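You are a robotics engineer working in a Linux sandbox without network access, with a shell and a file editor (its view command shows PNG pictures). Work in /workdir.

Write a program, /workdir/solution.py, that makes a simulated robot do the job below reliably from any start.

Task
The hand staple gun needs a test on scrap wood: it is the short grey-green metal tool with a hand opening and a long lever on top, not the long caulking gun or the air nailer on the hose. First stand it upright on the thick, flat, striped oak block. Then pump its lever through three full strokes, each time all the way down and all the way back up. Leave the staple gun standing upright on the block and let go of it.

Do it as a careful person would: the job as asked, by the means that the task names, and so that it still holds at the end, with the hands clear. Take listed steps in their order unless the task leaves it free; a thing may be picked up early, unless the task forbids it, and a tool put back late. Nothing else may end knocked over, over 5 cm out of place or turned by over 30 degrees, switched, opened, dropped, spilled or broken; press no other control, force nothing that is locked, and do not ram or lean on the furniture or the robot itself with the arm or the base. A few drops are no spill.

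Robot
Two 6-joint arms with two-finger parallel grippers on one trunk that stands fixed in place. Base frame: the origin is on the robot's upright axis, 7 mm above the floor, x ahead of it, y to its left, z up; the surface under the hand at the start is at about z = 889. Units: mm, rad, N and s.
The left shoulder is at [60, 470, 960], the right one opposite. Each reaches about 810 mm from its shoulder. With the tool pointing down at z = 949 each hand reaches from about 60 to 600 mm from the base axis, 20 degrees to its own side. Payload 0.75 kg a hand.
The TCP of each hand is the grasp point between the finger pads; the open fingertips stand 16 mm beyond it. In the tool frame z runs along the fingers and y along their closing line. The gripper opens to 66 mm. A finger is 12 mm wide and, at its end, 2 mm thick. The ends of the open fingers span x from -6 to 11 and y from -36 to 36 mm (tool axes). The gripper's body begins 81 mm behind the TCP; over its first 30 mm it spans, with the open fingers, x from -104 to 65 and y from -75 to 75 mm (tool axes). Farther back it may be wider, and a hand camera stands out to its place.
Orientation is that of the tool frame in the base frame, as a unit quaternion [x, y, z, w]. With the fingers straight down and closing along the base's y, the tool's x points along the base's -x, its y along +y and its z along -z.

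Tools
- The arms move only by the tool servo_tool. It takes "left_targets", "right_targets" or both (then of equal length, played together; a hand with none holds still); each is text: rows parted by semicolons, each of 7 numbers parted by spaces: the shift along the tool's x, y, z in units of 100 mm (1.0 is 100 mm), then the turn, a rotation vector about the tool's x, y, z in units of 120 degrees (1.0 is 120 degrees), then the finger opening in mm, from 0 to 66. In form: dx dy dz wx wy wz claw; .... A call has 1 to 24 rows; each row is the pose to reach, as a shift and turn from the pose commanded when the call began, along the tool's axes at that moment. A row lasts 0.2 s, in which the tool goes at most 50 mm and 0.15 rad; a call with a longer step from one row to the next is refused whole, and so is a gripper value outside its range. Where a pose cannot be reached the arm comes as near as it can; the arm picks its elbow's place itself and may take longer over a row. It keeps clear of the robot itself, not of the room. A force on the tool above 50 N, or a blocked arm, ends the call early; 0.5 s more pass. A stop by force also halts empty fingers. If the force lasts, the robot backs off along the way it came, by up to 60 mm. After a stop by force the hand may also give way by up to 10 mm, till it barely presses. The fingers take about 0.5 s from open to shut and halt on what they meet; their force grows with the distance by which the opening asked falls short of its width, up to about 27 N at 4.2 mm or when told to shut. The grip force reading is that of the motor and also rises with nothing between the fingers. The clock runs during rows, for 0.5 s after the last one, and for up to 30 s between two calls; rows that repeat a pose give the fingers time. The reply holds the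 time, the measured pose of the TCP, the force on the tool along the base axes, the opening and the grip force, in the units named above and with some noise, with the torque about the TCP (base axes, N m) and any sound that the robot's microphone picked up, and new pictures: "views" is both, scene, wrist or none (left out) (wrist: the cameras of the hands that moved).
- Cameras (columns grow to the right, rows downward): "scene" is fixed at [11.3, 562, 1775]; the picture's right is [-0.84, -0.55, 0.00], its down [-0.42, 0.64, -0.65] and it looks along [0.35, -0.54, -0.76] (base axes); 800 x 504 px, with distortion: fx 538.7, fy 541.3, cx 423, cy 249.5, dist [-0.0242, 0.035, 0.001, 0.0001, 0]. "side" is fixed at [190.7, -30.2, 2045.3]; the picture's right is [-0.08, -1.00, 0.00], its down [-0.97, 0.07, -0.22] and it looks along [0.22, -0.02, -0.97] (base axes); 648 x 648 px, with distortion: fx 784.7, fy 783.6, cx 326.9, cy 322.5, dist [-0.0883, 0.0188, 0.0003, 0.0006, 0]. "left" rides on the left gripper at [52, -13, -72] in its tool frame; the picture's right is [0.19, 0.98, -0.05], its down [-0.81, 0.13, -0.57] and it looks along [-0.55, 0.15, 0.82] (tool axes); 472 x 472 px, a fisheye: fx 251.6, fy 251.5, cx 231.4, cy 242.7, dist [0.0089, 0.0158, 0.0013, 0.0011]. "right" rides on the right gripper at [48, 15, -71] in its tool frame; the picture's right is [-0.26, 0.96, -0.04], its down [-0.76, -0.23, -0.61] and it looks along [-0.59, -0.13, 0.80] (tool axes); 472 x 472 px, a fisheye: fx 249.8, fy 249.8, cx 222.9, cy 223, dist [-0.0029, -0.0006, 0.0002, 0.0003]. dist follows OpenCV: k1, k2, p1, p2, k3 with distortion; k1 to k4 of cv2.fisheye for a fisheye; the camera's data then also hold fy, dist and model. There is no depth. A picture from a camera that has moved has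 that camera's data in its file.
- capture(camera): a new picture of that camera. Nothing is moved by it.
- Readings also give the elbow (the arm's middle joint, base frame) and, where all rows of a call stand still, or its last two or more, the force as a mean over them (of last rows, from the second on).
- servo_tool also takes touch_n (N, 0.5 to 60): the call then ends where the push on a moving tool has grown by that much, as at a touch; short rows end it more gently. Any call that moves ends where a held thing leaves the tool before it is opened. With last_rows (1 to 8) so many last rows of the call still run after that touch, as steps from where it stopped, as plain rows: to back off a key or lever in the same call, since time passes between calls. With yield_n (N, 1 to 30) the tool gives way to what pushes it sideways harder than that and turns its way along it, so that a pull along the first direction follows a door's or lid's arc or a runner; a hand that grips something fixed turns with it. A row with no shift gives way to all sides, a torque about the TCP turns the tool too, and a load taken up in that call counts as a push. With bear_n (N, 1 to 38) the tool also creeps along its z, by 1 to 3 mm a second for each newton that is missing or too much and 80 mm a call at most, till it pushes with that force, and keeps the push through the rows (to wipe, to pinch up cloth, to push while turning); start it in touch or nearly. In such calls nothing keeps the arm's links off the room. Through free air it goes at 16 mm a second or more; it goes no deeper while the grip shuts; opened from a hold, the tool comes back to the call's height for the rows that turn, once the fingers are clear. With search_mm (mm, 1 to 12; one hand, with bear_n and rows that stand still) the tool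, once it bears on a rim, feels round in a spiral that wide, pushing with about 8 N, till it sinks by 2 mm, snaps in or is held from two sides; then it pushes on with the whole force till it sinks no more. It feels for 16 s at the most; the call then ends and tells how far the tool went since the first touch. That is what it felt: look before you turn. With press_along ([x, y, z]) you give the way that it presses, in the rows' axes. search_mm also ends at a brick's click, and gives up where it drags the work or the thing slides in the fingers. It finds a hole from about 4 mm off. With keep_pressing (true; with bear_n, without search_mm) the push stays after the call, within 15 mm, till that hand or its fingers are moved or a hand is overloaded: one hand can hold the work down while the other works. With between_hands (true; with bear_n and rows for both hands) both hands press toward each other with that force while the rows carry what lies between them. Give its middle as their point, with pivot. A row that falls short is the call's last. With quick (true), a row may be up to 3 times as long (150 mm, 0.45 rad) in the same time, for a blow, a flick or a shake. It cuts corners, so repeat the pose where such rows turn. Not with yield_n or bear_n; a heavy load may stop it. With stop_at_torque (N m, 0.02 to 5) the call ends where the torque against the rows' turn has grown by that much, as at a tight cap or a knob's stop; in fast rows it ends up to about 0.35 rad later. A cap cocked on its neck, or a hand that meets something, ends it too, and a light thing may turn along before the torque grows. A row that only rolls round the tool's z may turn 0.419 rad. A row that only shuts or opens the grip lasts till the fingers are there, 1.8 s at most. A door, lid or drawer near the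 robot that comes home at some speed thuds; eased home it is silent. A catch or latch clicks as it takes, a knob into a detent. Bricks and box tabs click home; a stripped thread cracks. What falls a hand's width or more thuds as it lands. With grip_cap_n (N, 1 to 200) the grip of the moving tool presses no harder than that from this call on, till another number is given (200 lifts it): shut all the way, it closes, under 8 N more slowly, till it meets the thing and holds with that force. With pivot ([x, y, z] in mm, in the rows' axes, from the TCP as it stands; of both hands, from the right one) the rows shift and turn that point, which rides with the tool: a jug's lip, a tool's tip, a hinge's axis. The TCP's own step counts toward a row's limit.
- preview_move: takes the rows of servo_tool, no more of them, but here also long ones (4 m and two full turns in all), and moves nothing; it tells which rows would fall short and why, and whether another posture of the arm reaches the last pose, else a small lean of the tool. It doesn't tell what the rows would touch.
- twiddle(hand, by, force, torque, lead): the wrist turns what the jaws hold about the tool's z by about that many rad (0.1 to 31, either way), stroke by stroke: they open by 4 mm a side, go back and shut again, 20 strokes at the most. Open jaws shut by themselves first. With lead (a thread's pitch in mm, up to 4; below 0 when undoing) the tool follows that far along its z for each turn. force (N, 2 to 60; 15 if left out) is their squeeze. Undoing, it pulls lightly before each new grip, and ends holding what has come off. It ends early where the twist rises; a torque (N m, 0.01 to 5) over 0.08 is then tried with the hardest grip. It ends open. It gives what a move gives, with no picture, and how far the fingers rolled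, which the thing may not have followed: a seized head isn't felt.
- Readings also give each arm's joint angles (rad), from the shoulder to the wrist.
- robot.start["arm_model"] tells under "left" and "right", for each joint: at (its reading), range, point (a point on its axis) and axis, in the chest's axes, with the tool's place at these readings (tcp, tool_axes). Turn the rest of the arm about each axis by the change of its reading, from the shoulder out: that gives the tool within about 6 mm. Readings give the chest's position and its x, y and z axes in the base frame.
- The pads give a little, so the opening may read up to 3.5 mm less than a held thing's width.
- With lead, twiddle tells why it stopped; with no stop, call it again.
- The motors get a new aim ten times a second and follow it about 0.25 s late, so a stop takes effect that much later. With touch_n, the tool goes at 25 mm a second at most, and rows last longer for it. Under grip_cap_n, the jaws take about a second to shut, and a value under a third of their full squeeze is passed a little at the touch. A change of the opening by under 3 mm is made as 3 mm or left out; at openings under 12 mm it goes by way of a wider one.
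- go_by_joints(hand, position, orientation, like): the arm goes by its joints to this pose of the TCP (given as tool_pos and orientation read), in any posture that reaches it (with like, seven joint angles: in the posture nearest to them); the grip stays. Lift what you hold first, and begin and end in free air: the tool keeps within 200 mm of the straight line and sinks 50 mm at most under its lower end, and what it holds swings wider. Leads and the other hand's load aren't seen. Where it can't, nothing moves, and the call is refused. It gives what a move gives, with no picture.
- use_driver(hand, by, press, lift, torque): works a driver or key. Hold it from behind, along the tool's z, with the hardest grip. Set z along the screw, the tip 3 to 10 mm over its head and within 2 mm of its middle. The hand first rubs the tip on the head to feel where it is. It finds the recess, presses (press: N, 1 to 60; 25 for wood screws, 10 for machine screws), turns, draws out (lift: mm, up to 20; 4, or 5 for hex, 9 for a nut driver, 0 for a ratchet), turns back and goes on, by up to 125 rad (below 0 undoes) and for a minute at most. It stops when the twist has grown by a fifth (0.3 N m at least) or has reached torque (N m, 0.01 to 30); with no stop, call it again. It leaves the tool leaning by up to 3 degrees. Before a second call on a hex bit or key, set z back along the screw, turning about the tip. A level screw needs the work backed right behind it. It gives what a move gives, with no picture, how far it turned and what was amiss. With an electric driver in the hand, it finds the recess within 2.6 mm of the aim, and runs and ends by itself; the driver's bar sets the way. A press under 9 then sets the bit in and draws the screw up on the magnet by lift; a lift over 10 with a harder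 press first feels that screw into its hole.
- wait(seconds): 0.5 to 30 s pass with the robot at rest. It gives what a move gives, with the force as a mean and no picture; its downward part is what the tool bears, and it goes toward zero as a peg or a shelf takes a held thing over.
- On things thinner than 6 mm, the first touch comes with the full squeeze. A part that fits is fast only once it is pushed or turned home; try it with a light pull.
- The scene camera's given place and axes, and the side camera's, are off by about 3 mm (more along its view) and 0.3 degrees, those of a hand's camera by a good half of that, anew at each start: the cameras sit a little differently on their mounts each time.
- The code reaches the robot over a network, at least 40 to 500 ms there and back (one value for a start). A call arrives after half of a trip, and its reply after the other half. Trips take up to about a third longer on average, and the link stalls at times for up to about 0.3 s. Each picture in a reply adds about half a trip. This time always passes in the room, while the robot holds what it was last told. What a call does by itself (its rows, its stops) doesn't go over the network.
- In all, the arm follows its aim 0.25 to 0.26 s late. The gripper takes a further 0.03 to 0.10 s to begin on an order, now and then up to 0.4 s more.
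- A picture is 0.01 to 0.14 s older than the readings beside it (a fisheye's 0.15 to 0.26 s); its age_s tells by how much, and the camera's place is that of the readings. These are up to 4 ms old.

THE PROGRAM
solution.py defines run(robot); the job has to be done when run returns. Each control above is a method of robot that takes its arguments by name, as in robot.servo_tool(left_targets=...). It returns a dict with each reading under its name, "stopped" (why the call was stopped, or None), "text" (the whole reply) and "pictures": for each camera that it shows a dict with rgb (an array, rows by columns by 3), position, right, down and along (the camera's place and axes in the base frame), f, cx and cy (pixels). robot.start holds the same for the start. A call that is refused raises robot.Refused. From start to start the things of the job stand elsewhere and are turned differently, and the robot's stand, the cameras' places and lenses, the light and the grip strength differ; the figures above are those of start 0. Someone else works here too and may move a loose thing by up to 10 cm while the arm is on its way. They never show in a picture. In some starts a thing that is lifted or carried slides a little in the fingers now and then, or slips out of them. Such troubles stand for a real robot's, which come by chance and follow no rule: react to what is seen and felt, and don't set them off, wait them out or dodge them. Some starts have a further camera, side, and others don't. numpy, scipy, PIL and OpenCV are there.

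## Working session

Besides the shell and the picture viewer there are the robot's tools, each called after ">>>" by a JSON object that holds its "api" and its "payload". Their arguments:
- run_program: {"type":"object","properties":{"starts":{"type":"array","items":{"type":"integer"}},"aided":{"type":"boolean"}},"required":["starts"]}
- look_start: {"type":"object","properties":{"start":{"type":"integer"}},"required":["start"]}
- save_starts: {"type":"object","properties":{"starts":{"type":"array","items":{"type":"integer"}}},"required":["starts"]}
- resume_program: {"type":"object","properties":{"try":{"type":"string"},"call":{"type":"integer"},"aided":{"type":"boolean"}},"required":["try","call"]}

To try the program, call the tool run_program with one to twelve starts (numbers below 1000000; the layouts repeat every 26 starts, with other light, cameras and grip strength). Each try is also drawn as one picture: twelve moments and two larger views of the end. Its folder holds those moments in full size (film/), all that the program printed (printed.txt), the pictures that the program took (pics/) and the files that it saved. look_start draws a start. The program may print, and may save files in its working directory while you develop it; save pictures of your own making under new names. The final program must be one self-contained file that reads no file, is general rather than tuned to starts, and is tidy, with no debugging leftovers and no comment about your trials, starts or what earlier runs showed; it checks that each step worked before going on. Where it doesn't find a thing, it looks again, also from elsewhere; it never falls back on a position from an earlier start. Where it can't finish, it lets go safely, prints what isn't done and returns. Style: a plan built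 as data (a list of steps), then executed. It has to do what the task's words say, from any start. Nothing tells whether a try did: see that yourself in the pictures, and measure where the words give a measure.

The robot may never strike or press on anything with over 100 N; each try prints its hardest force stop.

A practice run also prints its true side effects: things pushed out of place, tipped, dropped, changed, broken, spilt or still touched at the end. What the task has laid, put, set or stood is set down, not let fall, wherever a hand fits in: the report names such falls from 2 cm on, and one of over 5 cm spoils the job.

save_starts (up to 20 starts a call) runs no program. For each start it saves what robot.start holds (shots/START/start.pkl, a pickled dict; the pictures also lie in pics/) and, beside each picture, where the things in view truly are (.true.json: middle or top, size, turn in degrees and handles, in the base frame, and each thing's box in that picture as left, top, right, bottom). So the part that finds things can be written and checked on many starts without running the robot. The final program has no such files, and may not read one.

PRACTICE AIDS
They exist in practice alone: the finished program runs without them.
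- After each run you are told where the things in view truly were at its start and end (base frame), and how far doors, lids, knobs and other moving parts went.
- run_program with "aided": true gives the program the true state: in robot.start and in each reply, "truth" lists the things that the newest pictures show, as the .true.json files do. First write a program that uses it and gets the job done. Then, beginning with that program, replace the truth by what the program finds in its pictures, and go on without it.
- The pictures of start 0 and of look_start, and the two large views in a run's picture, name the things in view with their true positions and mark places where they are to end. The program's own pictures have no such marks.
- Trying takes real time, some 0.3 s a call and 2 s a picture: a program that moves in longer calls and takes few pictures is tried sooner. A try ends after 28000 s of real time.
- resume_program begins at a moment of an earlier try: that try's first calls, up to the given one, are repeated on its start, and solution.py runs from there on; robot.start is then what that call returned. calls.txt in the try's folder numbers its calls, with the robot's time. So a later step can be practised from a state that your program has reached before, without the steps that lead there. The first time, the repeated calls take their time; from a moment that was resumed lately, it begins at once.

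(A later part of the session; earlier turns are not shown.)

```bash
cd /workdir && ls && wc -l src/*.py && cat build.sh
```

```text
build.sh
chk.py
common.py
crops.py
dev.py
e1.py
ed.py
exp
lg.sh
mkres.py
mont.py
old
pics
rp.py
runs
sg.sh
shots
solution.py
src
start0
strokes.py
summ.py
t1.py
t_all.py
t_ang.py
t_blk.py
t_col.py
t_creep.py
t_creep2.py
t_fall.py
t_hand.py
t_lead.py
t_lev.py
t_lev2.py
t_plan.py
t_syn.py
t_take.py
t_tau.py
t_tau2.py
t_vis.py
t_w.py
v
  188 src/a_geom.py
  135 src/b_arm.py
  437 src/c_vision.py
  398 src/d_plan.py
  186 src/e_act.py
  376 src/f_job.py
 1720 total
#!/bin/sh
# ./build.sh -> dev build with hooks ; ./build.sh final -> clean
cd /workdir; if [ "$1" = final ]; then cat src/*.py > solution.py; else cat src/*.py exp/hooks.py $1 > solution.py; fi; python -c "import ast;ast.parse(open('solution.py').read())"
```

```bash
cd /workdir && cat src/f_job.py
```

```text
# ---------------------------------------------------------------- the job

STROKES = 3
ATTEMPTS = 8
# Where the hands look from: x, sideways distance, z, heading toward the middle, pitch.
OUTLOOKS = [(310, 390, 1315, 40 * DEG, 34 * DEG), (390, 270, 1330, 10 * DEG, 42 * DEG),
            (300, 520, 1315, 25 * DEG, 32 * DEG)]


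def outlook(hand, number=0):
    x, y, z, heading, pitch = OUTLOOKS[number]
    sign = np.sign(hand.shoulder[1])
    return standing(x, sign * y, z, -sign * heading) @ turn("y", np.pi - pitch)


def aside(hand):
    """A pose in which the hand hides nothing from the fixed cameras."""
    outward = standing(*hand.shoulder, np.sign(hand.shoulder[1]) * 35 * DEG)
    return outward @ shift(240, 0, 260) @ turn("y", 165 * DEG)


class Job:
    """The steps of the job.  Each raises Setback unless it has worked."""

    def __init__(self, robot):
        self.rig = Rig(robot)
        self.hands = list(self.rig.hands.values())
        self.room = None
        self.hand = None                # the one that is at work, away from its outlook
        self.tried = []                 # grasps; after a setback, others are preferred
        self.press = None
        self.lever_was_down = False
        self.strokes = 0

    @property
    def holding(self):
        return bool(self.hand and self.hand.grasp and 8 < self.hand.gap < 42)

    # ------------------------------------------------ looking

    def survey(self):
        """Find everything afresh, from one outlook after another."""
        for number in range(len(OUTLOOKS)):
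            for hand in self.hands:
                hand.swing(aside(hand))
            views = self.rig.views(self.rig.fixed_cameras)
            for hand in self.hands:
                hand.park(outlook(hand, number))
            views += self.rig.views(SIDES)
            findings = (find_work(lead, views) for lead in views)
            for gun, block in [find_work_again(views, self.room.gun, self.room.block)] if self.room else findings:
                if min(support(views, gun, [block]), support(views, block, [gun])) > 0.6:
                    brink = self.room.brink if self.room else find_brink(views, gun, block)
                    self.room = Room(gun, block, find_clutter(views, gun, block, brink), brink)
                    self.rig.learn(views)
                    for hand in self.hands * (number > 0):
                        hand.swing(outlook(hand))
                    return
        raise Setback("the staple gun and the oak block were not both found")

    def fit(self, views, gun, block):
        """Fit cameras, gun and block, starting from these poses; return the two with their supports."""
        clutter = self.room.clutter
        if gun.loose:
            set_cameras(views, [block, *clutter], [gun])
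            own = next(view for view in views if view.name == self.hand.side)
            correction = own.pose @ inverse(own.expected)
            gun, pivot = replace(gun, pose=correction @ gun.pose), (correction @ self.hand.actual)[:3, 3]
            gun = gun.moved(best_step(views, [gun], [block], pivot, np.repeat([3, 4 * DEG], 3))[0], pivot)
        else:
            set_cameras(views, [gun, block, *clutter])
        gun, block = adjust(views, [gun, block], clutter)
        return gun, block, [support(views, gun, [block]), support(views, block, [gun])]

    def look(self):
        """Bring the room and the hands' errors up to date."""
        room, views = self.room, self.rig.views([*self.rig.fixed_cameras, *SIDES])
        gun, block = replace(room.gun, loose=False), room.block
        if self.holding:
            gun = replace(gun, pose=self.hand.actual @ inverse(self.hand.grasp.pose), loose=True)
        guesses, fitted = [(gun, block)], self.fit(views, gun, block)
        if fitted[2][0] < 0.7:
            set_cameras(views, [block, *room.clutter])
            if gun.loose:
                far_views = [view for view in views if view.name != self.hand.side]
                guesses += [(slipped, block) for slipped in find_slipped(far_views, gun, block)]
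            else:
                guesses.append((find(views, gun, around(gun), 45, FULL_TURN, [block])[0], block))
        if fitted[2][1] < 0.75:
            set_cameras(views, [])
            guesses.append((gun, find(views, block, around(block), 45, HALF_TURN, [gun])[0]))
        if len(guesses) > 1:
            scores = [sum(fitted[2]) + 0.1] + [sum(self.fit(views, *guess)[2]) for guess in guesses[1:]]
            fitted = self.fit(views, *guesses[np.argmax(scores)])
        if min(fitted[2]) < 0.45:
            raise Setback("the staple gun or the block is not where it was")
        room.gun, room.block = fitted[:2]
        self.rig.learn(views)
        if apart(block.pose, room.block.pose) > 15:
            raise Setback("the block has been moved")

    def lever_angle(self):
        return lever_angle(list(self.rig.last_views.values()), self.room.gun)

    def check_grip(self):
        if not self.holding:
            raise Setback("the staple gun is not in the hand")

    def see_grasp(self):
        """Find how the gun sits in the hand."""
        hand = self.hand
        self.check_grip()
        self.look()
        hand.grasp = replace(hand.grasp, pose=inverse(self.room.gun.pose) @ hand.actual)

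    def see_stance(self):
        """The held gun rests on something, which settles its height and all but a large pitch."""
        room, hand = self.room, self.hand
        self.see_grasp()
        pitch = np.clip(-room.gun.pose[2, 0], -4 * DEG, 4 * DEG)
        gun = room.gun.moved(np.r_[0, 0, 0, -pitch * room.gun.pose[:3, 1]], hand.actual[:3, 3])
        error = room.stance()[2, 3] - gun.to_room(FOOTPRINT)[:, 2].min()
        if not -16 < error < 25 or room.off_block_edge(gun.pose) < -8:
            raise Setback("the staple gun does not rest where it should")
        room.gun = replace(gun, pose=shift(z=error) @ gun.pose)
        hand.grasp = replace(hand.grasp, pose=inverse(room.gun.pose) @ hand.actual)
        return hand.grasp.unleaned(hand.actual, room.ground(room.gun.pose))

    # ------------------------------------------------ moving the gun

    @property
    def safe_height(self):
        return self.room.stance()[2, 3] + GUN_TOP * self.room.size + 30

    def come_above(self, hand, pose):
        if self.hand is not hand:
            self.withdraw()
        self.hand = hand
        hand.rise(self.safe_height)
        hand.set_fingers(OPEN)
        hand.swing(hand.way_up(pose, self.safe_height)[-1])

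    def withdraw(self):
        if self.hand:
            self.hand.rise(self.safe_height)
            self.hand.set_fingers(OPEN)
            self.hand.park(outlook(self.hand))
            self.hand = None

    def take(self, grasp, planned):
        hand, room = grasp.hand, self.room
        self.tried.append(grasp)
        self.come_above(hand, room.gun.pose @ grasp.pose)
        for height, tolerance in ((40, 7), (0, 3.5)):
            self.look()
            if apart(planned, room.gun.pose) > 18:
                raise Setback("the staple gun is not where it was planned for")
            hand.settle(shift(z=height) @ room.gun.pose @ grasp.pose, tolerance)
        hand.set_fingers(0)
        hand.grasp = grasp.taken_at(room.gun.pose, hand.actual)
        self.check_grip()

    def slide(self, goal):
        """Slide the held gun over its ground until it is seen to stand at the goal."""
        hand, room = self.hand, self.room
        for tries in range(8):
            stance = self.see_stance()
            cost, tools = slide_route(room, hand.grasp, stance, goal)
            miss = step_between(hand.actual, tools[-1])
            if length(miss[:3]) < 7 + 2 * tries and length(miss[3:] * [1, 1, 0.7]) < (3.5 + tries / 2) * DEG:
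                return
            if cost > 30:
                raise Setback("there is no clear way for the staple gun")
            tools = tools[:20]
            with suppress(Stopped):
                for leg in np.array_split(shift(z=2) @ tools[1:], len(tools) // 6 + 1):
                    hand.follow(leg, 7)
                    self.check_grip()
                self.lower(tools[-1])
        raise Setback("the staple gun could not be slid to its place")

    def lift_over(self, goal):
        """Lift the held gun just clear of the block, carry it across and set it down."""
        hand, room = self.hand, self.room
        cost, tools = lift_route(room, hand.grasp, room.stance(), goal)
        if cost > 30:
            raise Setback("there is no clear way onto the block")
        high = tools[tools[:, 2, 3] > tools[:, 2, 3].max() - 1]
        skew, boost = hand.skew, 6
        for leg in [high[:1], *np.array_split(high, len(high) // 7 + 1)]:
            for _ in range(5):
                hand.follow(shift(z=boost) @ leg, 10, np.inf)
                self.see_grasp()
                hand.skew, leg = skew, leg[-1:]
                short = room.block_top + CARRY_HEIGHT - room.gun.to_room(FOOTPRINT)[:, 2].min()
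                boost += np.clip(short, -3, 20)
                if short < 6:
                    break
            if short > 10 or boost > 85:
                raise Setback("the staple gun does not get clear over the block")
        self.set_down()

    @resumed
    def lower(self, tool):
        """Lower the held gun toward that pose of the tool until the ground bears it."""
        hand = self.hand
        above = hand.actual[2, 3] - tool[2, 3]
        while above > -34 and hand.actual[2, 3] - tool[2, 3] - above < (6 if above < 0 else 12):
            above -= np.clip(above / 2, 6, 10)
            hand.follow([shift(z=above) @ tool], 6, np.inf)

    def set_down(self):
        """Set the held gun down at the nearest place where it stands safely."""
        room, hand = self.room, self.hand
        self.check_grip()
        room.gun = replace(room.gun, pose=hand.actual @ inverse(hand.grasp.pose))
        ways = shift(*square(120, 8).reshape(-1, 2).T)
        poses, tools = ways @ room.gun.pose, ways @ hand.actual
        aloft = room.gun.to_room(FOOTPRINT)[:, 2].min() > room.ground(room.gun.pose) + 8
        costs = (length(ways[:, :2, 3]) / 20 + lacking(room.off_block_edge(poses), 8, 2) + hand.strain(tools) / DEG
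                 + lacking(room.brink_margin(poses), 40, 5)
                 + lacking(hand.solve(tools)[:, 1], hand.solve(hand.actual)[1], 0.4 * DEG) * aloft
                 + lacking(room.clearance(poses, GUN_HULL * room.size), 10, 4)
                 + 100 * (room.middle_margin(poses) > 0) * (poses[:, 2, 3] < room.block_top - 8))
        best = np.argmin(costs)
        if length(ways[best, :2, 3]) > 0:
            hand.follow([tools[best]], 7)
        room.gun = replace(room.gun, pose=poses[best])
        self.lower(shift(z=room.stance()[2, 3] - poses[best, 2, 3]) @ tools[best])

    def let_go(self):
        """Open the hand and raise it, with the gun midway between the fingers so that none catches."""
        room, hand = self.room, self.hand
        hand.grasp = None
        hand.set_fingers(OPEN)
        room.gun = replace(room.gun, pose=room.stance())
        with suppress(Setback):
            self.look()
        aside_by = place(inverse(room.gun.pose), hand.actual[:3, 3])[1]
        if 7 < abs(aside_by) < 30:
            hand.settle(shift(*-aside_by * room.gun.pose[:3, 1]) @ hand.actual, 6)
        hand.rise(self.safe_height)

    # ------------------------------------------------ pumping the lever

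    def check_placed(self):
        if not self.room.gun_is_placed():
            raise Setback("the staple gun does not stand well on the block")

    def reach_lever(self):
        room = self.room
        self.press = best_press(room, self.hands)
        if self.press is None:
            raise Setback("the lever cannot be reached")
        self.come_above(self.press.hand, self.press.pose(room.gun.pose, room.size))
        self.look()
        self.hand.set_fingers(0)
        self.hand.settle(shift(z=22) @ self.press.pose(room.gun.pose, room.size), 6)
        self.look()

    def press_down(self):
        """Press the lever until it is heard, felt or seen to be at its stop."""
        room = self.room
        self.check_placed()
        gun = room.gun
        self.hand.settle(shift(z=7) @ self.press.pose(gun.pose, room.size), 3.5)
        for _ in range(4):
            with suppress(Stopped):
                stalled = self.bear_down()
                room.gun = replace(gun, shape=gun_shape(LEVER_TRAVEL))
                self.look()
                if apart(gun.pose, room.gun.pose) > 20:
                    raise Setback("the staple gun has moved under the fingers")
                self.lever_was_down |= bool(stalled and self.lever_angle() > LEVER_TRAVEL - 3 * DEG)
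            if self.lever_was_down:
                return
        raise Setback("the lever did not go all the way down")

    def bear_down(self):
        """Push along the lever's arc, and near its end straight down; tell whether it yields no more."""
        room, hand = self.room, self.hand
        angles, idle = np.linspace(LEVER_TRAVEL, 0, 9), 0
        arc = np.array([press_point(room.gun.pose, room.size, angle) for angle in angles])
        while idle < np.clip((47 - hand.force) / 2.5, 0, 3 if self.lever_was_down else 5):
            tip = hand.tip
            to_go = tip[2] - arc[0, 2]
            astray = [np.interp(tip[2] - 4, arc[:, 2], values) for values in arc.T[:2]] - tip[:2]
            if to_go < -14 or length(astray) > 16 or hand.read[2, 3] - hand.command[2, 3] > 100:
                raise Setback("the fingers are not on the lever")
            if to_go > 11:
                tool = self.press.pose(room.gun.pose, room.size, np.interp(tip[2] - 10, arc[:, 2], angles))
                hand.push(with_tip_at(tool, tip + [*0.8 * astray, -10 if hand.force < 33 else -5]))
            else:
                hand.drive([shift(z=-3 if hand.force < 38 else -1.5) @ hand.command], 8)
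                idle = idle + 1 if tip[2] - hand.tip[2] < 0.4 else 0
            heard = "thud" in str(self.rig.reply.get("heard")) and hand.force > 15 and to_go < 18
            self.lever_was_down |= bool(heard or idle and hand.force > 38 and abs(to_go) < 7)
        if hand.force > 42:
            hand.drive([shift(z=4) @ hand.command], 8)
        return idle > 1

    @resumed
    def let_up(self):
        """Let the lever come back up along its arc and see that it has."""
        room, hand = self.room, self.hand
        room.gun = replace(room.gun, shape=gun_shape())
        arc = [self.press.pose(room.gun.pose, room.size, angle) for angle in np.linspace(LEVER_TRAVEL, 0, 7)]
        ahead = [hand.actual] + [pose for pose in arc if pose[2, 3] > hand.actual[2, 3] + 4]
        leads = np.linspace(0.7 * step_between(hand.read, hand.command), 0, len(ahead))
        hand.drive([nudged(pose @ inverse(hand.skew), lead) for pose, lead in zip(ahead, leads)], 9)
        hand.settle(shift(z=24) @ arc[-1], 10)
        self.look()
        if self.lever_angle() > 3 * DEG:
            raise Setback("the lever did not come back up")
        self.count_stroke()

    def count_stroke(self):
        self.strokes += self.lever_was_down
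        self.lever_was_down = False

    def finish(self):
        self.withdraw()
        self.look()
        self.check_placed()

    def get_clear(self):
        """Whatever was going on, leave the gun standing and take the hand away."""
        if self.hand and self.hand.grasp:
            for _ in range(3):
                with suppress(Setback):
                    self.see_grasp()
                with suppress(Setback):
                    self.set_down()
                    self.slide(self.see_stance())
                    break
            self.let_go()
        self.withdraw()
        self.count_stroke()

    # ------------------------------------------------ the plan

    def plan(self):
        """What is left to do, as a list of steps with their arguments."""
        room, steps = self.room, []
        if not (room.gun_is_placed() and (self.strokes == STROKES or best_press(room, self.hands, 15))):
            for grasp, stops in Planner(room, self.hands, self.tried).moves():
                steps.append((self.take, grasp, stops[0]))
                for last, stop in zip(stops, stops[1:]):
                    if room.ground(stop) != room.ground(last):
                        steps.append((self.lift_over, stop))
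                    steps.append((self.slide, stop))
                steps += [(self.let_go,), (self.look,)]
        if self.strokes < STROKES:
            steps += [(self.check_placed,), (self.reach_lever,)]
            steps += [(self.press_down,), (self.let_up,)] * (STROKES - self.strokes)
        return steps + [(self.finish,)]


def run(robot):
    job = Job(robot)
    for _ in range(ATTEMPTS):
        try:
            job.get_clear()
            job.survey()
            for step, *arguments in job.plan():
                step(*arguments)
            return
        except Setback as setback:
            reason = setback
    with suppress(Setback):
        job.get_clear()
    placed = job.room and job.room.gun_is_placed()
    print(f"Not done: {reason}. The staple gun was {'last' if placed else 'not'} seen standing on the block; "
          f"{job.strokes} of {STROKES} strokes were made.")
```

```bash
cd /workdir && cat src/c_vision.py
```

```text
# ---------------------------------------------------------------- seeing

# A picture's tone has three channels: log brightness, red against green, and green against blue.
# A tint says in which direction of these a thing differs from the bench.
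TINTS = {"steel": np.array([-0.25, -1.0, 0.0], np.float32), "wood": np.array([0.0, 0.6, 0.7], np.float32)}


def camera_pose(picture):
    pose = shift(*picture["position"])
    pose[:3, :3] = np.transpose([picture["right"], picture["down"], picture["along"]])
    return pose


def blur(image, sigma):
    return cv2.GaussianBlur(image, (0, 0), sigma)


def gradients(image):
    return cv2.Sobel(image, cv2.CV_32F, 1, 0) / 8, cv2.Sobel(image, cv2.CV_32F, 0, 1) / 8


def sample(image, pixels):
    """The image's values at a two-dimensional array of pixels, zero outside it."""
    pixels = np.clip(pixels, -50, 3000).astype(np.float32)
    return cv2.remap(image, pixels[..., 0], pixels[..., 1], cv2.INTER_LINEAR)


@dataclass
class Thing:
    shape: Shape
    tint: str
    pose: np.ndarray
    size: float
    loose: bool = False                 # not known to rest on a surface
    stretch: tuple = (1.0, 1.0, 1.0)

    def to_room(self, points):
        return place(self.pose, np.asarray(points) * self.size * self.stretch)

    def to_own(self, points):
        return place(inverse(self.pose), points) / self.size / self.stretch

    def distance(self, points):
        return self.shape.distance(self.to_own(points)) * self.size

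    @property
    def middle(self):
        return self.to_room(self.shape.middle)

    def moved(self, step, pivot=None):
        """The thing shifted, and turned about the pivot or else its middle."""
        about = shift(*(self.middle if pivot is None else pivot))
        return replace(self, pose=nudged(about, np.asarray(step, float)) @ inverse(about) @ self.pose)

    def zoomed(self, eye, factor):
        """The larger and farther thing that looks the same from the eye."""
        step = np.r_[(self.pose[:3, 3] - eye) * (factor - 1), 0, 0, 0]
        return replace(self, pose=nudged(self.pose, step), size=self.size * factor)


class View:
    """One picture, prepared for matching.  `pose` is the camera's `given` pose as corrected."""

    def __init__(self, name, picture, robot_parts):
        self.name, self.picture, self.on_hand = name, picture, name in SIDES
        self.given = self.pose = self.expected = camera_pose(picture)
        self.doubt = np.repeat([6.0, 3 * DEG] if self.on_hand else [3.5, 0.3 * DEG], 3)
        red, green, blue = np.moveaxis(np.log(blur(picture["rgb"].astype(np.float32), 0.6) + 14), 2, 0)
        self.tone = np.dstack([(red + green + blue) / 3, 3 * blur(red - green, 0.7), 1.5 * blur(green - blue, 0.7)])
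        clear = np.ones(red.shape, np.uint8)
        for part in robot_parts:
            pixels = self.project(part[unit(part - self.eye) @ self.pose[:3, 2] > 0.2])
            if len(pixels) > 2:
                cv2.fillConvexPoly(clear, cv2.convexHull(pixels.round().astype(np.int32)), 0)
        if self.on_hand:
            rows, columns = np.indices(red.shape)
            clear[np.hypot(columns - picture["cx"], rows - picture["cy"]) > 0.56 * len(red)] = 0
        self.clear = cv2.erode(clear, np.ones((5, 5), np.uint8), borderValue=0).astype(np.float32)
        self.maps = {}

    @property
    def eye(self):
        return self.pose[:3, 3]

    def project(self, points):
        lens, k = self.picture, self.picture["dist"]
        x, y, z = np.moveaxis((points - self.eye) @ self.pose[:3, :3], -1, 0)
        radius = np.hypot(x, y) + 1e-9
        if lens["model"] == "fisheye":
            angle = np.arctan2(radius, z)
            a2 = np.minimum(angle ** 2, 2)
            gain = angle * (1 + a2 * (k[0] + a2 * (k[1] + a2 * (k[2] + a2 * k[3])))) / radius
            u, v = x * gain, y * gain
        else:
            z = np.maximum(z, 0.2 * radius)
            x, y, r2 = x / z, y / z, np.minimum((radius / z) ** 2, 1.2)
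            gain = 1 + r2 * (k[0] + r2 * (k[1] + r2 * k[4]))
            u = x * gain + 2 * k[2] * x * y + k[3] * (r2 + 2 * x * x)
            v = y * gain + k[2] * (r2 + 2 * y * y) + 2 * k[3] * x * y
        return np.stack([lens["f"] * u + lens["cx"], lens["fy"] * v + lens["cy"]], -1)

    def edge_map(self, tint):
        """At half size: the direction of edges (as doubled angles) and of the rise in the tint."""
        if tint not in self.maps:
            dx, dy = gradients(blur(self.tone, 0.8))
            energy = (dx * dx + dy * dy).sum(2) + 0.04 ** 2
            tx, ty = dx @ TINTS[tint], dy @ TINTS[tint]
            steepness = np.sqrt(tx * tx + ty * ty + 0.05 ** 2)
            layers = np.dstack([(dx * dx - dy * dy).sum(2) / energy, 2 * (dx * dy).sum(2) / energy,
                                tx / steepness, ty / steepness]) * self.clear[..., None]
            self.maps[tint] = np.ascontiguousarray(blur(layers, 1.3)[::2, ::2])
        return self.maps[tint]

    def outline(self, thing, others=()):
        """The thing's visible edges: points, pixels, normals in the picture, weights, is-outline.

        A normal is a pixel long, or from close by as long as a millimetre looks."""
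        points, tangents, normals, outer = thing.shape.edges(thing.to_own(self.eye))
        points, along, out = thing.to_room([points, points + tangents, points + normals])
        pixels, along, out = self.project(np.array([points, along, out]))
        across = unit((along - pixels)[:, ::-1] * [1, -1])
        across *= np.sign(((out - pixels) * across).sum(1, keepdims=True))
        across *= np.maximum(self.picture["f"] / length(points - self.eye), 1)[:, None]
        weights = np.minimum(length(along - pixels), 1.0) * np.where(outer, 1.0, 0.35)
        for other in others:
            own = other.to_own(points)
            weights[other.shape.crossed(own, unit(other.to_own(self.eye) - own))[0]] = 0
        keep = (weights > 0) & (unit(points - self.eye) @ self.pose[:3, 2] > 0.15)
        return points[keep], pixels[keep], across[keep], weights[keep], outer[keep]

    def match(self, thing, offsets, others=()):
        """How well the thing's edges match the picture when shifted by each of the pixel offsets."""
        _, pixels, across, weights, outer = self.outline(thing, others)
        if len(pixels) < 8:
            return np.zeros(offsets.shape[:2])
        cells, (nx, ny) = (pixels / 2).round().astype(int), unit(across).T
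        corner = cells.min(0)
        template = np.zeros((*(np.ptp(cells, axis=0)[::-1] + 1), 4), np.float32)
        np.add.at(template, tuple((cells - corner).T[::-1]),
                  weights[:, None] * np.c_[nx * nx - ny * ny, 2 * nx * ny, -nx * outer, -ny * outer])
        offsets = np.clip(offsets / 2, -150, 150)
        low = np.floor(offsets.min((0, 1)))
        size = (np.ceil(offsets.max((0, 1))) - low).astype(int) + template.shape[1::-1] + 1
        window = cv2.warpAffine(self.edge_map(thing.tint), np.c_[np.eye(2), -corner - low], tuple(size),
                                flags=cv2.INTER_NEAREST)
        scores = sum(cv2.matchTemplate(a, b, cv2.TM_CCORR) for a, b in zip(cv2.split(window), cv2.split(template)))
        return sample(scores, offsets - low) / (weights.sum() + 10)

    def nearest_edges(self, pixels, across, reach):
        """For each pixel the offset along its normal to the likeliest edge, and how clear that is."""
        steps = np.arange(-np.ceil(2 * reach) - 2, np.ceil(2 * reach) + 3)
        line = pixels[:, None] + steps[None, :, None] * across[:, None]
        tangent = (across[:, ::-1] * [1, -1])[:, None]
        before, on, after = (sample(self.tone, line + k * tangent) for k in (-1.5, 0, 1.5))
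        profile = (before + on + after) / 3
        slope = length(profile[:, 2:] - profile[:, :-2]) / 2
        askew = length(after - before)[:, 2:-2] / 3
        left, peak, right = slope[:, :-2], slope[:, 1:-1], slope[:, 2:]
        clarity = peak ** 2 / (peak ** 2 + 3 * askew ** 2 + 0.03 ** 2) * ((peak > left) & (peak >= right))
        clarity *= sample(self.clear, line[:, 2:-2])
        where = steps[2:-2] + np.clip(0.5 * (right - left) / (np.abs(2 * peak - left - right) + 1e-6), -0.5, 0.5)
        best = np.arange(len(pixels)), np.argmax(clarity * np.exp(-0.5 * (where / reach) ** 2), 1)
        return where[best], clarity[best]

    def evidence(self, thing, others=()):
        """Weight of the thing's outline that is found in the picture, and weight that is in view."""
        _, pixels, across, weights, outer = self.outline(thing, others)
        if not outer.any():
            return np.zeros(2)
        pixels, weights = pixels[outer], weights[outer] * sample(self.clear, pixels[None, outer])[0]
        offsets, clarity = self.nearest_edges(pixels, across[outer], 1.5)
        return np.array([weights @ (np.minimum(1.4 * clarity, 1) * np.exp(-0.5 * (offsets / 1.3) ** 2)),
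                         weights.sum()])


def support(views, thing, others=()):
    """Share of the thing's outline, as far as it is in view, that the pictures confirm."""
    found, in_view = sum(view.evidence(thing, others) for view in views)
    return found / (in_view + 3)


def without(things, thing):
    return [other for other in things if other is not thing]


def adjust(views, things, fixed=(), reaches=(4, 3, 2, 1.5, 1.5), level=0.0, cameras=True):
    """Fit things and camera poses to the edges by least squares; return the fitted things.

    `fixed` things only serve to set the cameras.  With `level`, the common height and size of
    the things are fitted too, the height within about that much."""
    things = list(things)
    doubts = [[level, level / 600]]
    for thing in things:
        doubts.append([30, 30, 30, 0.15, 0.15, 0.3] if thing.loose else [30, 30, 0, 0, 0, 0.3])
        doubts.append([0.004 if level else 0] * 3)
    doubts = np.concatenate(doubts + [view.doubt * cameras for view in views]) + 1e-6
    first_view, change = 2 + 9 * len(things), np.zeros(len(doubts))
    change[first_view:] = cameras * np.ravel([step_between(view.expected, view.pose) for view in views])
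    for reach in reaches:
        normal, pull = np.diag(doubts ** -2), -change / doubts ** 2
        everything = [*things, *fixed]
        for (v, view), (t, thing) in product(enumerate(views), enumerate(everything)):
            points, pixels, across, weights, _ = view.outline(thing, without(everything, thing))
            if len(points) < 8:
                continue
            offsets, clarity = view.nearest_edges(pixels, across, reach)
            weights = weights * clarity * np.maximum(1 - (offsets / (1.8 * reach)) ** 2, 0) ** 2 / (0.5 * reach) ** 2
            slope = (((view.project(points + np.eye(3)[:, None]) - pixels) * across).sum(2) / length(across) ** 2).T
            rows = np.zeros((len(points), len(doubts)))
            rows[:, first_view + 6 * v:first_view + 6 * v + 6] = -np.c_[slope, np.cross(points - view.eye, slope)]
            if t < len(things):
                growth = (slope @ thing.pose[:3, :3]) * place(inverse(thing.pose), points)
                rows[:, 0], rows[:, 1] = slope[:, 2], growth.sum(1)
                rows[:, 2 + 9 * t:11 + 9 * t] = np.c_[slope, np.cross(points - thing.middle, slope), growth]
            normal += rows.T @ (rows * weights[:, None])
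            pull += rows.T @ (weights * offsets)
        step = np.linalg.solve(normal, pull)
        change += step
        for t, thing in enumerate(things):
            own = step[2 + 9 * t:11 + 9 * t]
            things[t] = replace(thing.moved(own[:6] + [0, 0, step[0], 0, 0, 0]), size=thing.size * (1 + step[1]),
                                stretch=thing.stretch * (1 + own[6:]))
        for view, own in zip(views, step[first_view:].reshape(-1, 6)):
            view.pose = nudged(view.pose, own)
    return things


def square(radius, spacing):
    """A square grid of two-dimensional offsets."""
    steps = np.arange(-np.ceil(radius / spacing), np.ceil(radius / spacing) + 1) * spacing
    return np.stack(np.meshgrid(steps, steps, indexing="ij"), -1)


def best_cell(scores):
    return np.unravel_index(np.argmax(scores), scores.shape)


def best_step(views, things, others, pivot, doubt):
    """The step about the pivot, within the doubt, that lays the things best on the edges; its match."""
    chance, probes = np.random.default_rng(0), []
    for view, thing in product(views, things):
        parts = view.outline(thing, without([*things, *others], thing))
        near = sample(view.clear, parts[1][:, None] + square(20, 20).reshape(-1, 2)).any(1) if len(parts[1]) else []
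        chosen = chance.permutation(np.flatnonzero(near))[:110]
        if len(chosen) >= 8:
            points, pixels, across, weights, outer = (part[chosen] for part in parts)
            motions = np.array([step[:3] + np.cross(step[3:], points - pivot) for step in np.diag(doubt)])
            slopes = (view.project(points + motions) - view.project(points - motions)) / 2
            nx, ny = unit(across).T
            wanted = np.c_[nx * nx - ny * ny, 2 * nx * ny, -nx * outer, -ny * outer] * weights[:, None]
            probes.append((view.edge_map(thing.tint), pixels, slopes.reshape(6, -1), wanted / (weights.sum() + 10)))
    trials = np.vstack([np.zeros(6), chance.normal(size=(9000, 6))])
    for spread in (0.3, 0.18, 0.1, 0.05, 0.0):
        scores = -0.008 * length(trials) ** 2
        for edge_map, pixels, slopes, wanted in probes:
            edges = sample(edge_map, (pixels + (trials @ slopes).reshape(len(trials), -1, 2)) / 2)
            scores += edges.reshape(len(trials), -1) @ wanted.astype(np.float32).ravel()
        elite = trials[np.argsort(-scores)[:60]]
        trials = np.vstack([elite, np.repeat(elite, 30, 0) + spread * chance.normal(size=(1800, 6))])
    return trials[0] * doubt, scores.max()


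def aim(view, things, others=()):
    """Set the camera, within its doubt, so that known things match best; return the match."""
    view.pose = view.expected
    step, score = best_step([view], things, others, view.eye, view.doubt)
    view.pose = nudged(view.pose, -step)
    return score


def likely_spots(views, thing, count):
    """Places on the bench, at the height of the thing's middle, where its tint stands out."""
    grid = square(700, 10)[38:106] + [600, 0]
    points = np.dstack([grid, np.full(grid.shape[:2], thing.middle[2])])
    width = np.ptp(thing.shape.points, axis=0)[:2].min() / 60 + 1.3
    scores = 0
    for view in views:
        pixels = view.project(points)
        clear, tint = sample(view.clear, pixels), sample(blur(view.tone @ TINTS[thing.tint], 2), pixels)
        if clear.any():
            tint = np.clip(tint - np.median(tint[clear > 0]), -0.15, 0.6) * clear
            around = blur(tint, 3 * width) / (blur(clear, 3 * width) + 0.01)
            scores = scores + blur(tint - around * clear, width)
    scores = scores + np.zeros(grid.shape[:2], np.float32)
    peaks = scores == cv2.dilate(scores, np.ones((9, 9)))
    return grid[peaks][np.argsort(-scores[peaks])[:count]]


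def scan(views, trials, grid, others, count=4):
    """The best few distinct (match, thing) for these trial things, each shifted over the grid."""
    found = []
    for trial in trials:
        scores = sum(view.match(trial, view.project(trial.middle + grid) - view.project(trial.middle), others)
                     for view in views)
        found.append((scores.max(), trial.moved([*grid[best_cell(scores)], 0, 0, 0])))
    distinct = []
    for score, trial in sorted(found, key=lambda pair: -pair[0]):
        if len(distinct) < count and all(apart(trial.pose, kept.pose) > 28 for _, kept in distinct):
            distinct.append((score, trial))
    return distinct


def find(views, thing, spots, radius, turns, others=(), **freedom):
    """The thing, fitted where it matches the views best near the spots, and its match."""
    trials = [thing.moved([*(spot - thing.middle[:2]), 0, 0, 0, angle]) for spot, angle in product(spots, turns)]
    fitted = [adjust(views, [trial], others, cameras=False, **freedom)[0]
              for _, trial in scan(views, trials, square(radius, 3) @ np.eye(2, 3), others)]
    scores = [np.mean([view.match(trial, square(1, 1), others).max() for view in views])
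              + support(views, trial, others) for trial in fitted]
    return fitted[np.argmax(scores)], max(scores)


HALF_TURN, FULL_TURN = np.arange(-90, 90, 5) * DEG, np.arange(0, 360, 7.5) * DEG


def find_work(lead, views):
    """Find block and gun in the lead view, then their distance and size with the other views."""
    lead.pose = lead.expected
    found = []
    for height in range(680, 1130, 55):
        block = Thing(BLOCK, "wood", shift(z=height), 1.0)
        found.append(find([lead], block, likely_spots([lead], block, 6), 60, HALF_TURN, level=20))
    block, _ = max(found, key=itemgetter(1))
    block = block.zoomed(lead.eye, 1 / block.size)
    gun = Thing(gun_shape(), "steel", shift(z=block.pose[2, 3]), 1.0)
    gun, _ = find([lead], gun, likely_spots([lead], gun, 6), 55, FULL_TURN, [block])
    options = [[gun.zoomed(lead.eye, size), block.zoomed(lead.eye, size)] for size in np.arange(0.88, 1.13, 0.02)]
    things = max(options, key=lambda option: sum(aim(view, option) for view in without(views, lead)))
    for view in without(views, lead):
        aim(view, things)
    gun, block = adjust(views, things, reaches=(5, 4, 3, 2, 2, 1.5), level=40)
    gun, _ = find(views, gun, [gun.middle[:2], *likely_spots(views, gun, 2)], 45, FULL_TURN, [block])
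    return adjust(views, [gun, block], reaches=(3, 2, 1.5, 1.5), level=20)


def around(thing):
    """Spots to which the thing may have been moved."""
    return thing.middle[:2] + square(80, 80).reshape(-1, 2)


def set_cameras(views, things, others=()):
    for view in views:
        view.pose = view.expected
        if view.on_hand and things:
            aim(view, things, others)


def find_work_again(views, gun, block):
    """Find block and gun when their size and the bench's height are known."""
    set_cameras(views, [])
    block, _ = find(views, block, around(block), 45, HALF_TURN)
    set_cameras(views, [block])
    block, = adjust(views, [block])
    found = []
    for height in block.pose[2, 3] + np.array([0, BLOCK_HEIGHT * block.size]):
        trial = replace(gun, shape=gun_shape(), pose=shift(z=height), loose=False)
        found.append(find(views, trial, [*around(gun), *likely_spots(views, trial, 4)], 45, FULL_TURN, [block]))
    gun, _ = max(found, key=itemgetter(1))
    set_cameras(views, [gun, block])
    return adjust(views, [gun, block])


def find_fallen(views, gun, block):
    """Find the gun if it lies on its side or leans on the block's edge."""
    set_cameras(views, [block])
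    block, = adjust(views, [block])
    trials = []
    for roll, pitch in product(np.array([0, 70, 90, 110, -70, -90, -110]) * DEG, (0, 15 * DEG, -15 * DEG)):
        trial = replace(gun, shape=gun_shape(), pose=turn("y", pitch) @ turn("x", roll), loose=True)
        rest = block.pose[2, 3] - trial.to_room(trial.shape.points)[:, 2].min()
        for spot, angle in product(around(gun), FULL_TURN):
            on_block = block.distance(np.r_[spot, block.middle[2]]) < 40
            for height in [rest, rest + BLOCK_HEIGHT * block.size][:1 + (on_block and pitch == 0)]:
                trials.append(trial.moved([*(spot - trial.middle[:2]), height, 0, 0, angle]))
    fitted = []
    for _, trial in scan(views, trials, square(45, 3) @ np.eye(2, 3), [block], 8):
        trial = trial.moved(best_step(views, [trial], [block], trial.middle, np.repeat([6, 6 * DEG], 3))[0])
        fitted += adjust(views, [trial], [block], cameras=False)
    return adjust(views, [max(fitted, key=lambda trial: support(views, trial, [block])), block])


def find_slipped(views, gun, block):
    """Likely poses of the gun if it has slid and turned between the fingers."""
    along, across, up = gun.pose[:3, :3].T
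    trials = [gun.moved([0, 0, 0, *(pitch * across)]) for pitch in np.arange(-45, 46, 5) * DEG]
    return [trial for _, trial in scan(views, trials, square(70, 3) @ [along, up], [block], 2)]


def find_brink(views, gun, block):
    """Frame on the bench's front edge, its x pointing onto the bench."""
    height, near = block.pose[2, 3], block.middle[0]
    depths, lengths = np.arange(-330.0, 0), np.arange(-250.0, 600, 5)
    grid = np.stack(np.broadcast_arrays(depths[:, None], lengths, 0.0), -1)
    edge_maps = []
    for view in views:
        pixels = view.project(STAND.points[unit(STAND.points - view.eye) @ view.pose[:3, 2] > 0.2]) / 2
        edge_maps.append(view.edge_map("wood").copy())
        if len(pixels) > 2 and not view.on_hand:
            cv2.fillConvexPoly(edge_maps[-1], cv2.convexHull(pixels.astype(np.int32)), 0)
    best = -np.inf, None
    for angle in np.arange(-20, 20.1, 0.25) * DEG:
        frame, scores = standing(near, block.middle[1], height, angle), 0
        points = place(frame, grid)
        for view, edge_map in zip(views, edge_maps):
            pixels = view.project(points)
            nx, ny = np.moveaxis(unit(np.gradient(pixels, axis=1))[..., ::-1] * [1, -1], -1, 0)
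            edges = sample(edge_map, pixels / 2)
            along = (edges[..., 0] * (nx * nx - ny * ny) + edges[..., 1] * 2 * nx * ny).mean(1)
            scores = scores + np.sqrt(np.maximum(along, 0) + 0.01)
        scores = scores - 0.5 * np.array([scores[min(k + 18, 300):k + 80].max() for k in range(len(scores))])
        scores[depths > place(inverse(frame), gun.middle)[0]] = -9
        if scores.max() > best[0]:
            best = scores.max(), frame @ shift(depths[np.argmax(scores)])
    return best[1]


def find_clutter(views, gun, block, brink):
    """The board and the cradle that it stands on, as far as the pictures confirm them."""
    known = [gun, block]
    grid = gun.middle + np.pad(square(330, 110).reshape(-1, 2), ((0, 0), (0, 1)))
    spots = [spot[:2] for spot in grid if place(inverse(brink), spot)[0] > 150
             and length(spot[:2] - block.middle[:2]) > 150 and 100 < length(spot - gun.middle) < 400]
    for shape in (BOARD, CRADLE):
        thing = Thing(shape, "wood", shift(z=block.pose[2, 3]), block.size)
        thing, _ = find(views, thing, spots, 57, HALF_TURN, known)
        if support(views, thing, known) > 0.3:
            known.append(thing)
            spots = thing.middle[:2] + square(80, 80).reshape(-1, 2)
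    return known[2:]


def lever_angle(views, gun):
    """How far the pictures show the lever to be pressed."""
    angles = np.arange(-4, 29, 2) * DEG
    return angles[np.argmax([support(views, replace(gun, shape=gun_shape(angle))) for angle in angles])]
```

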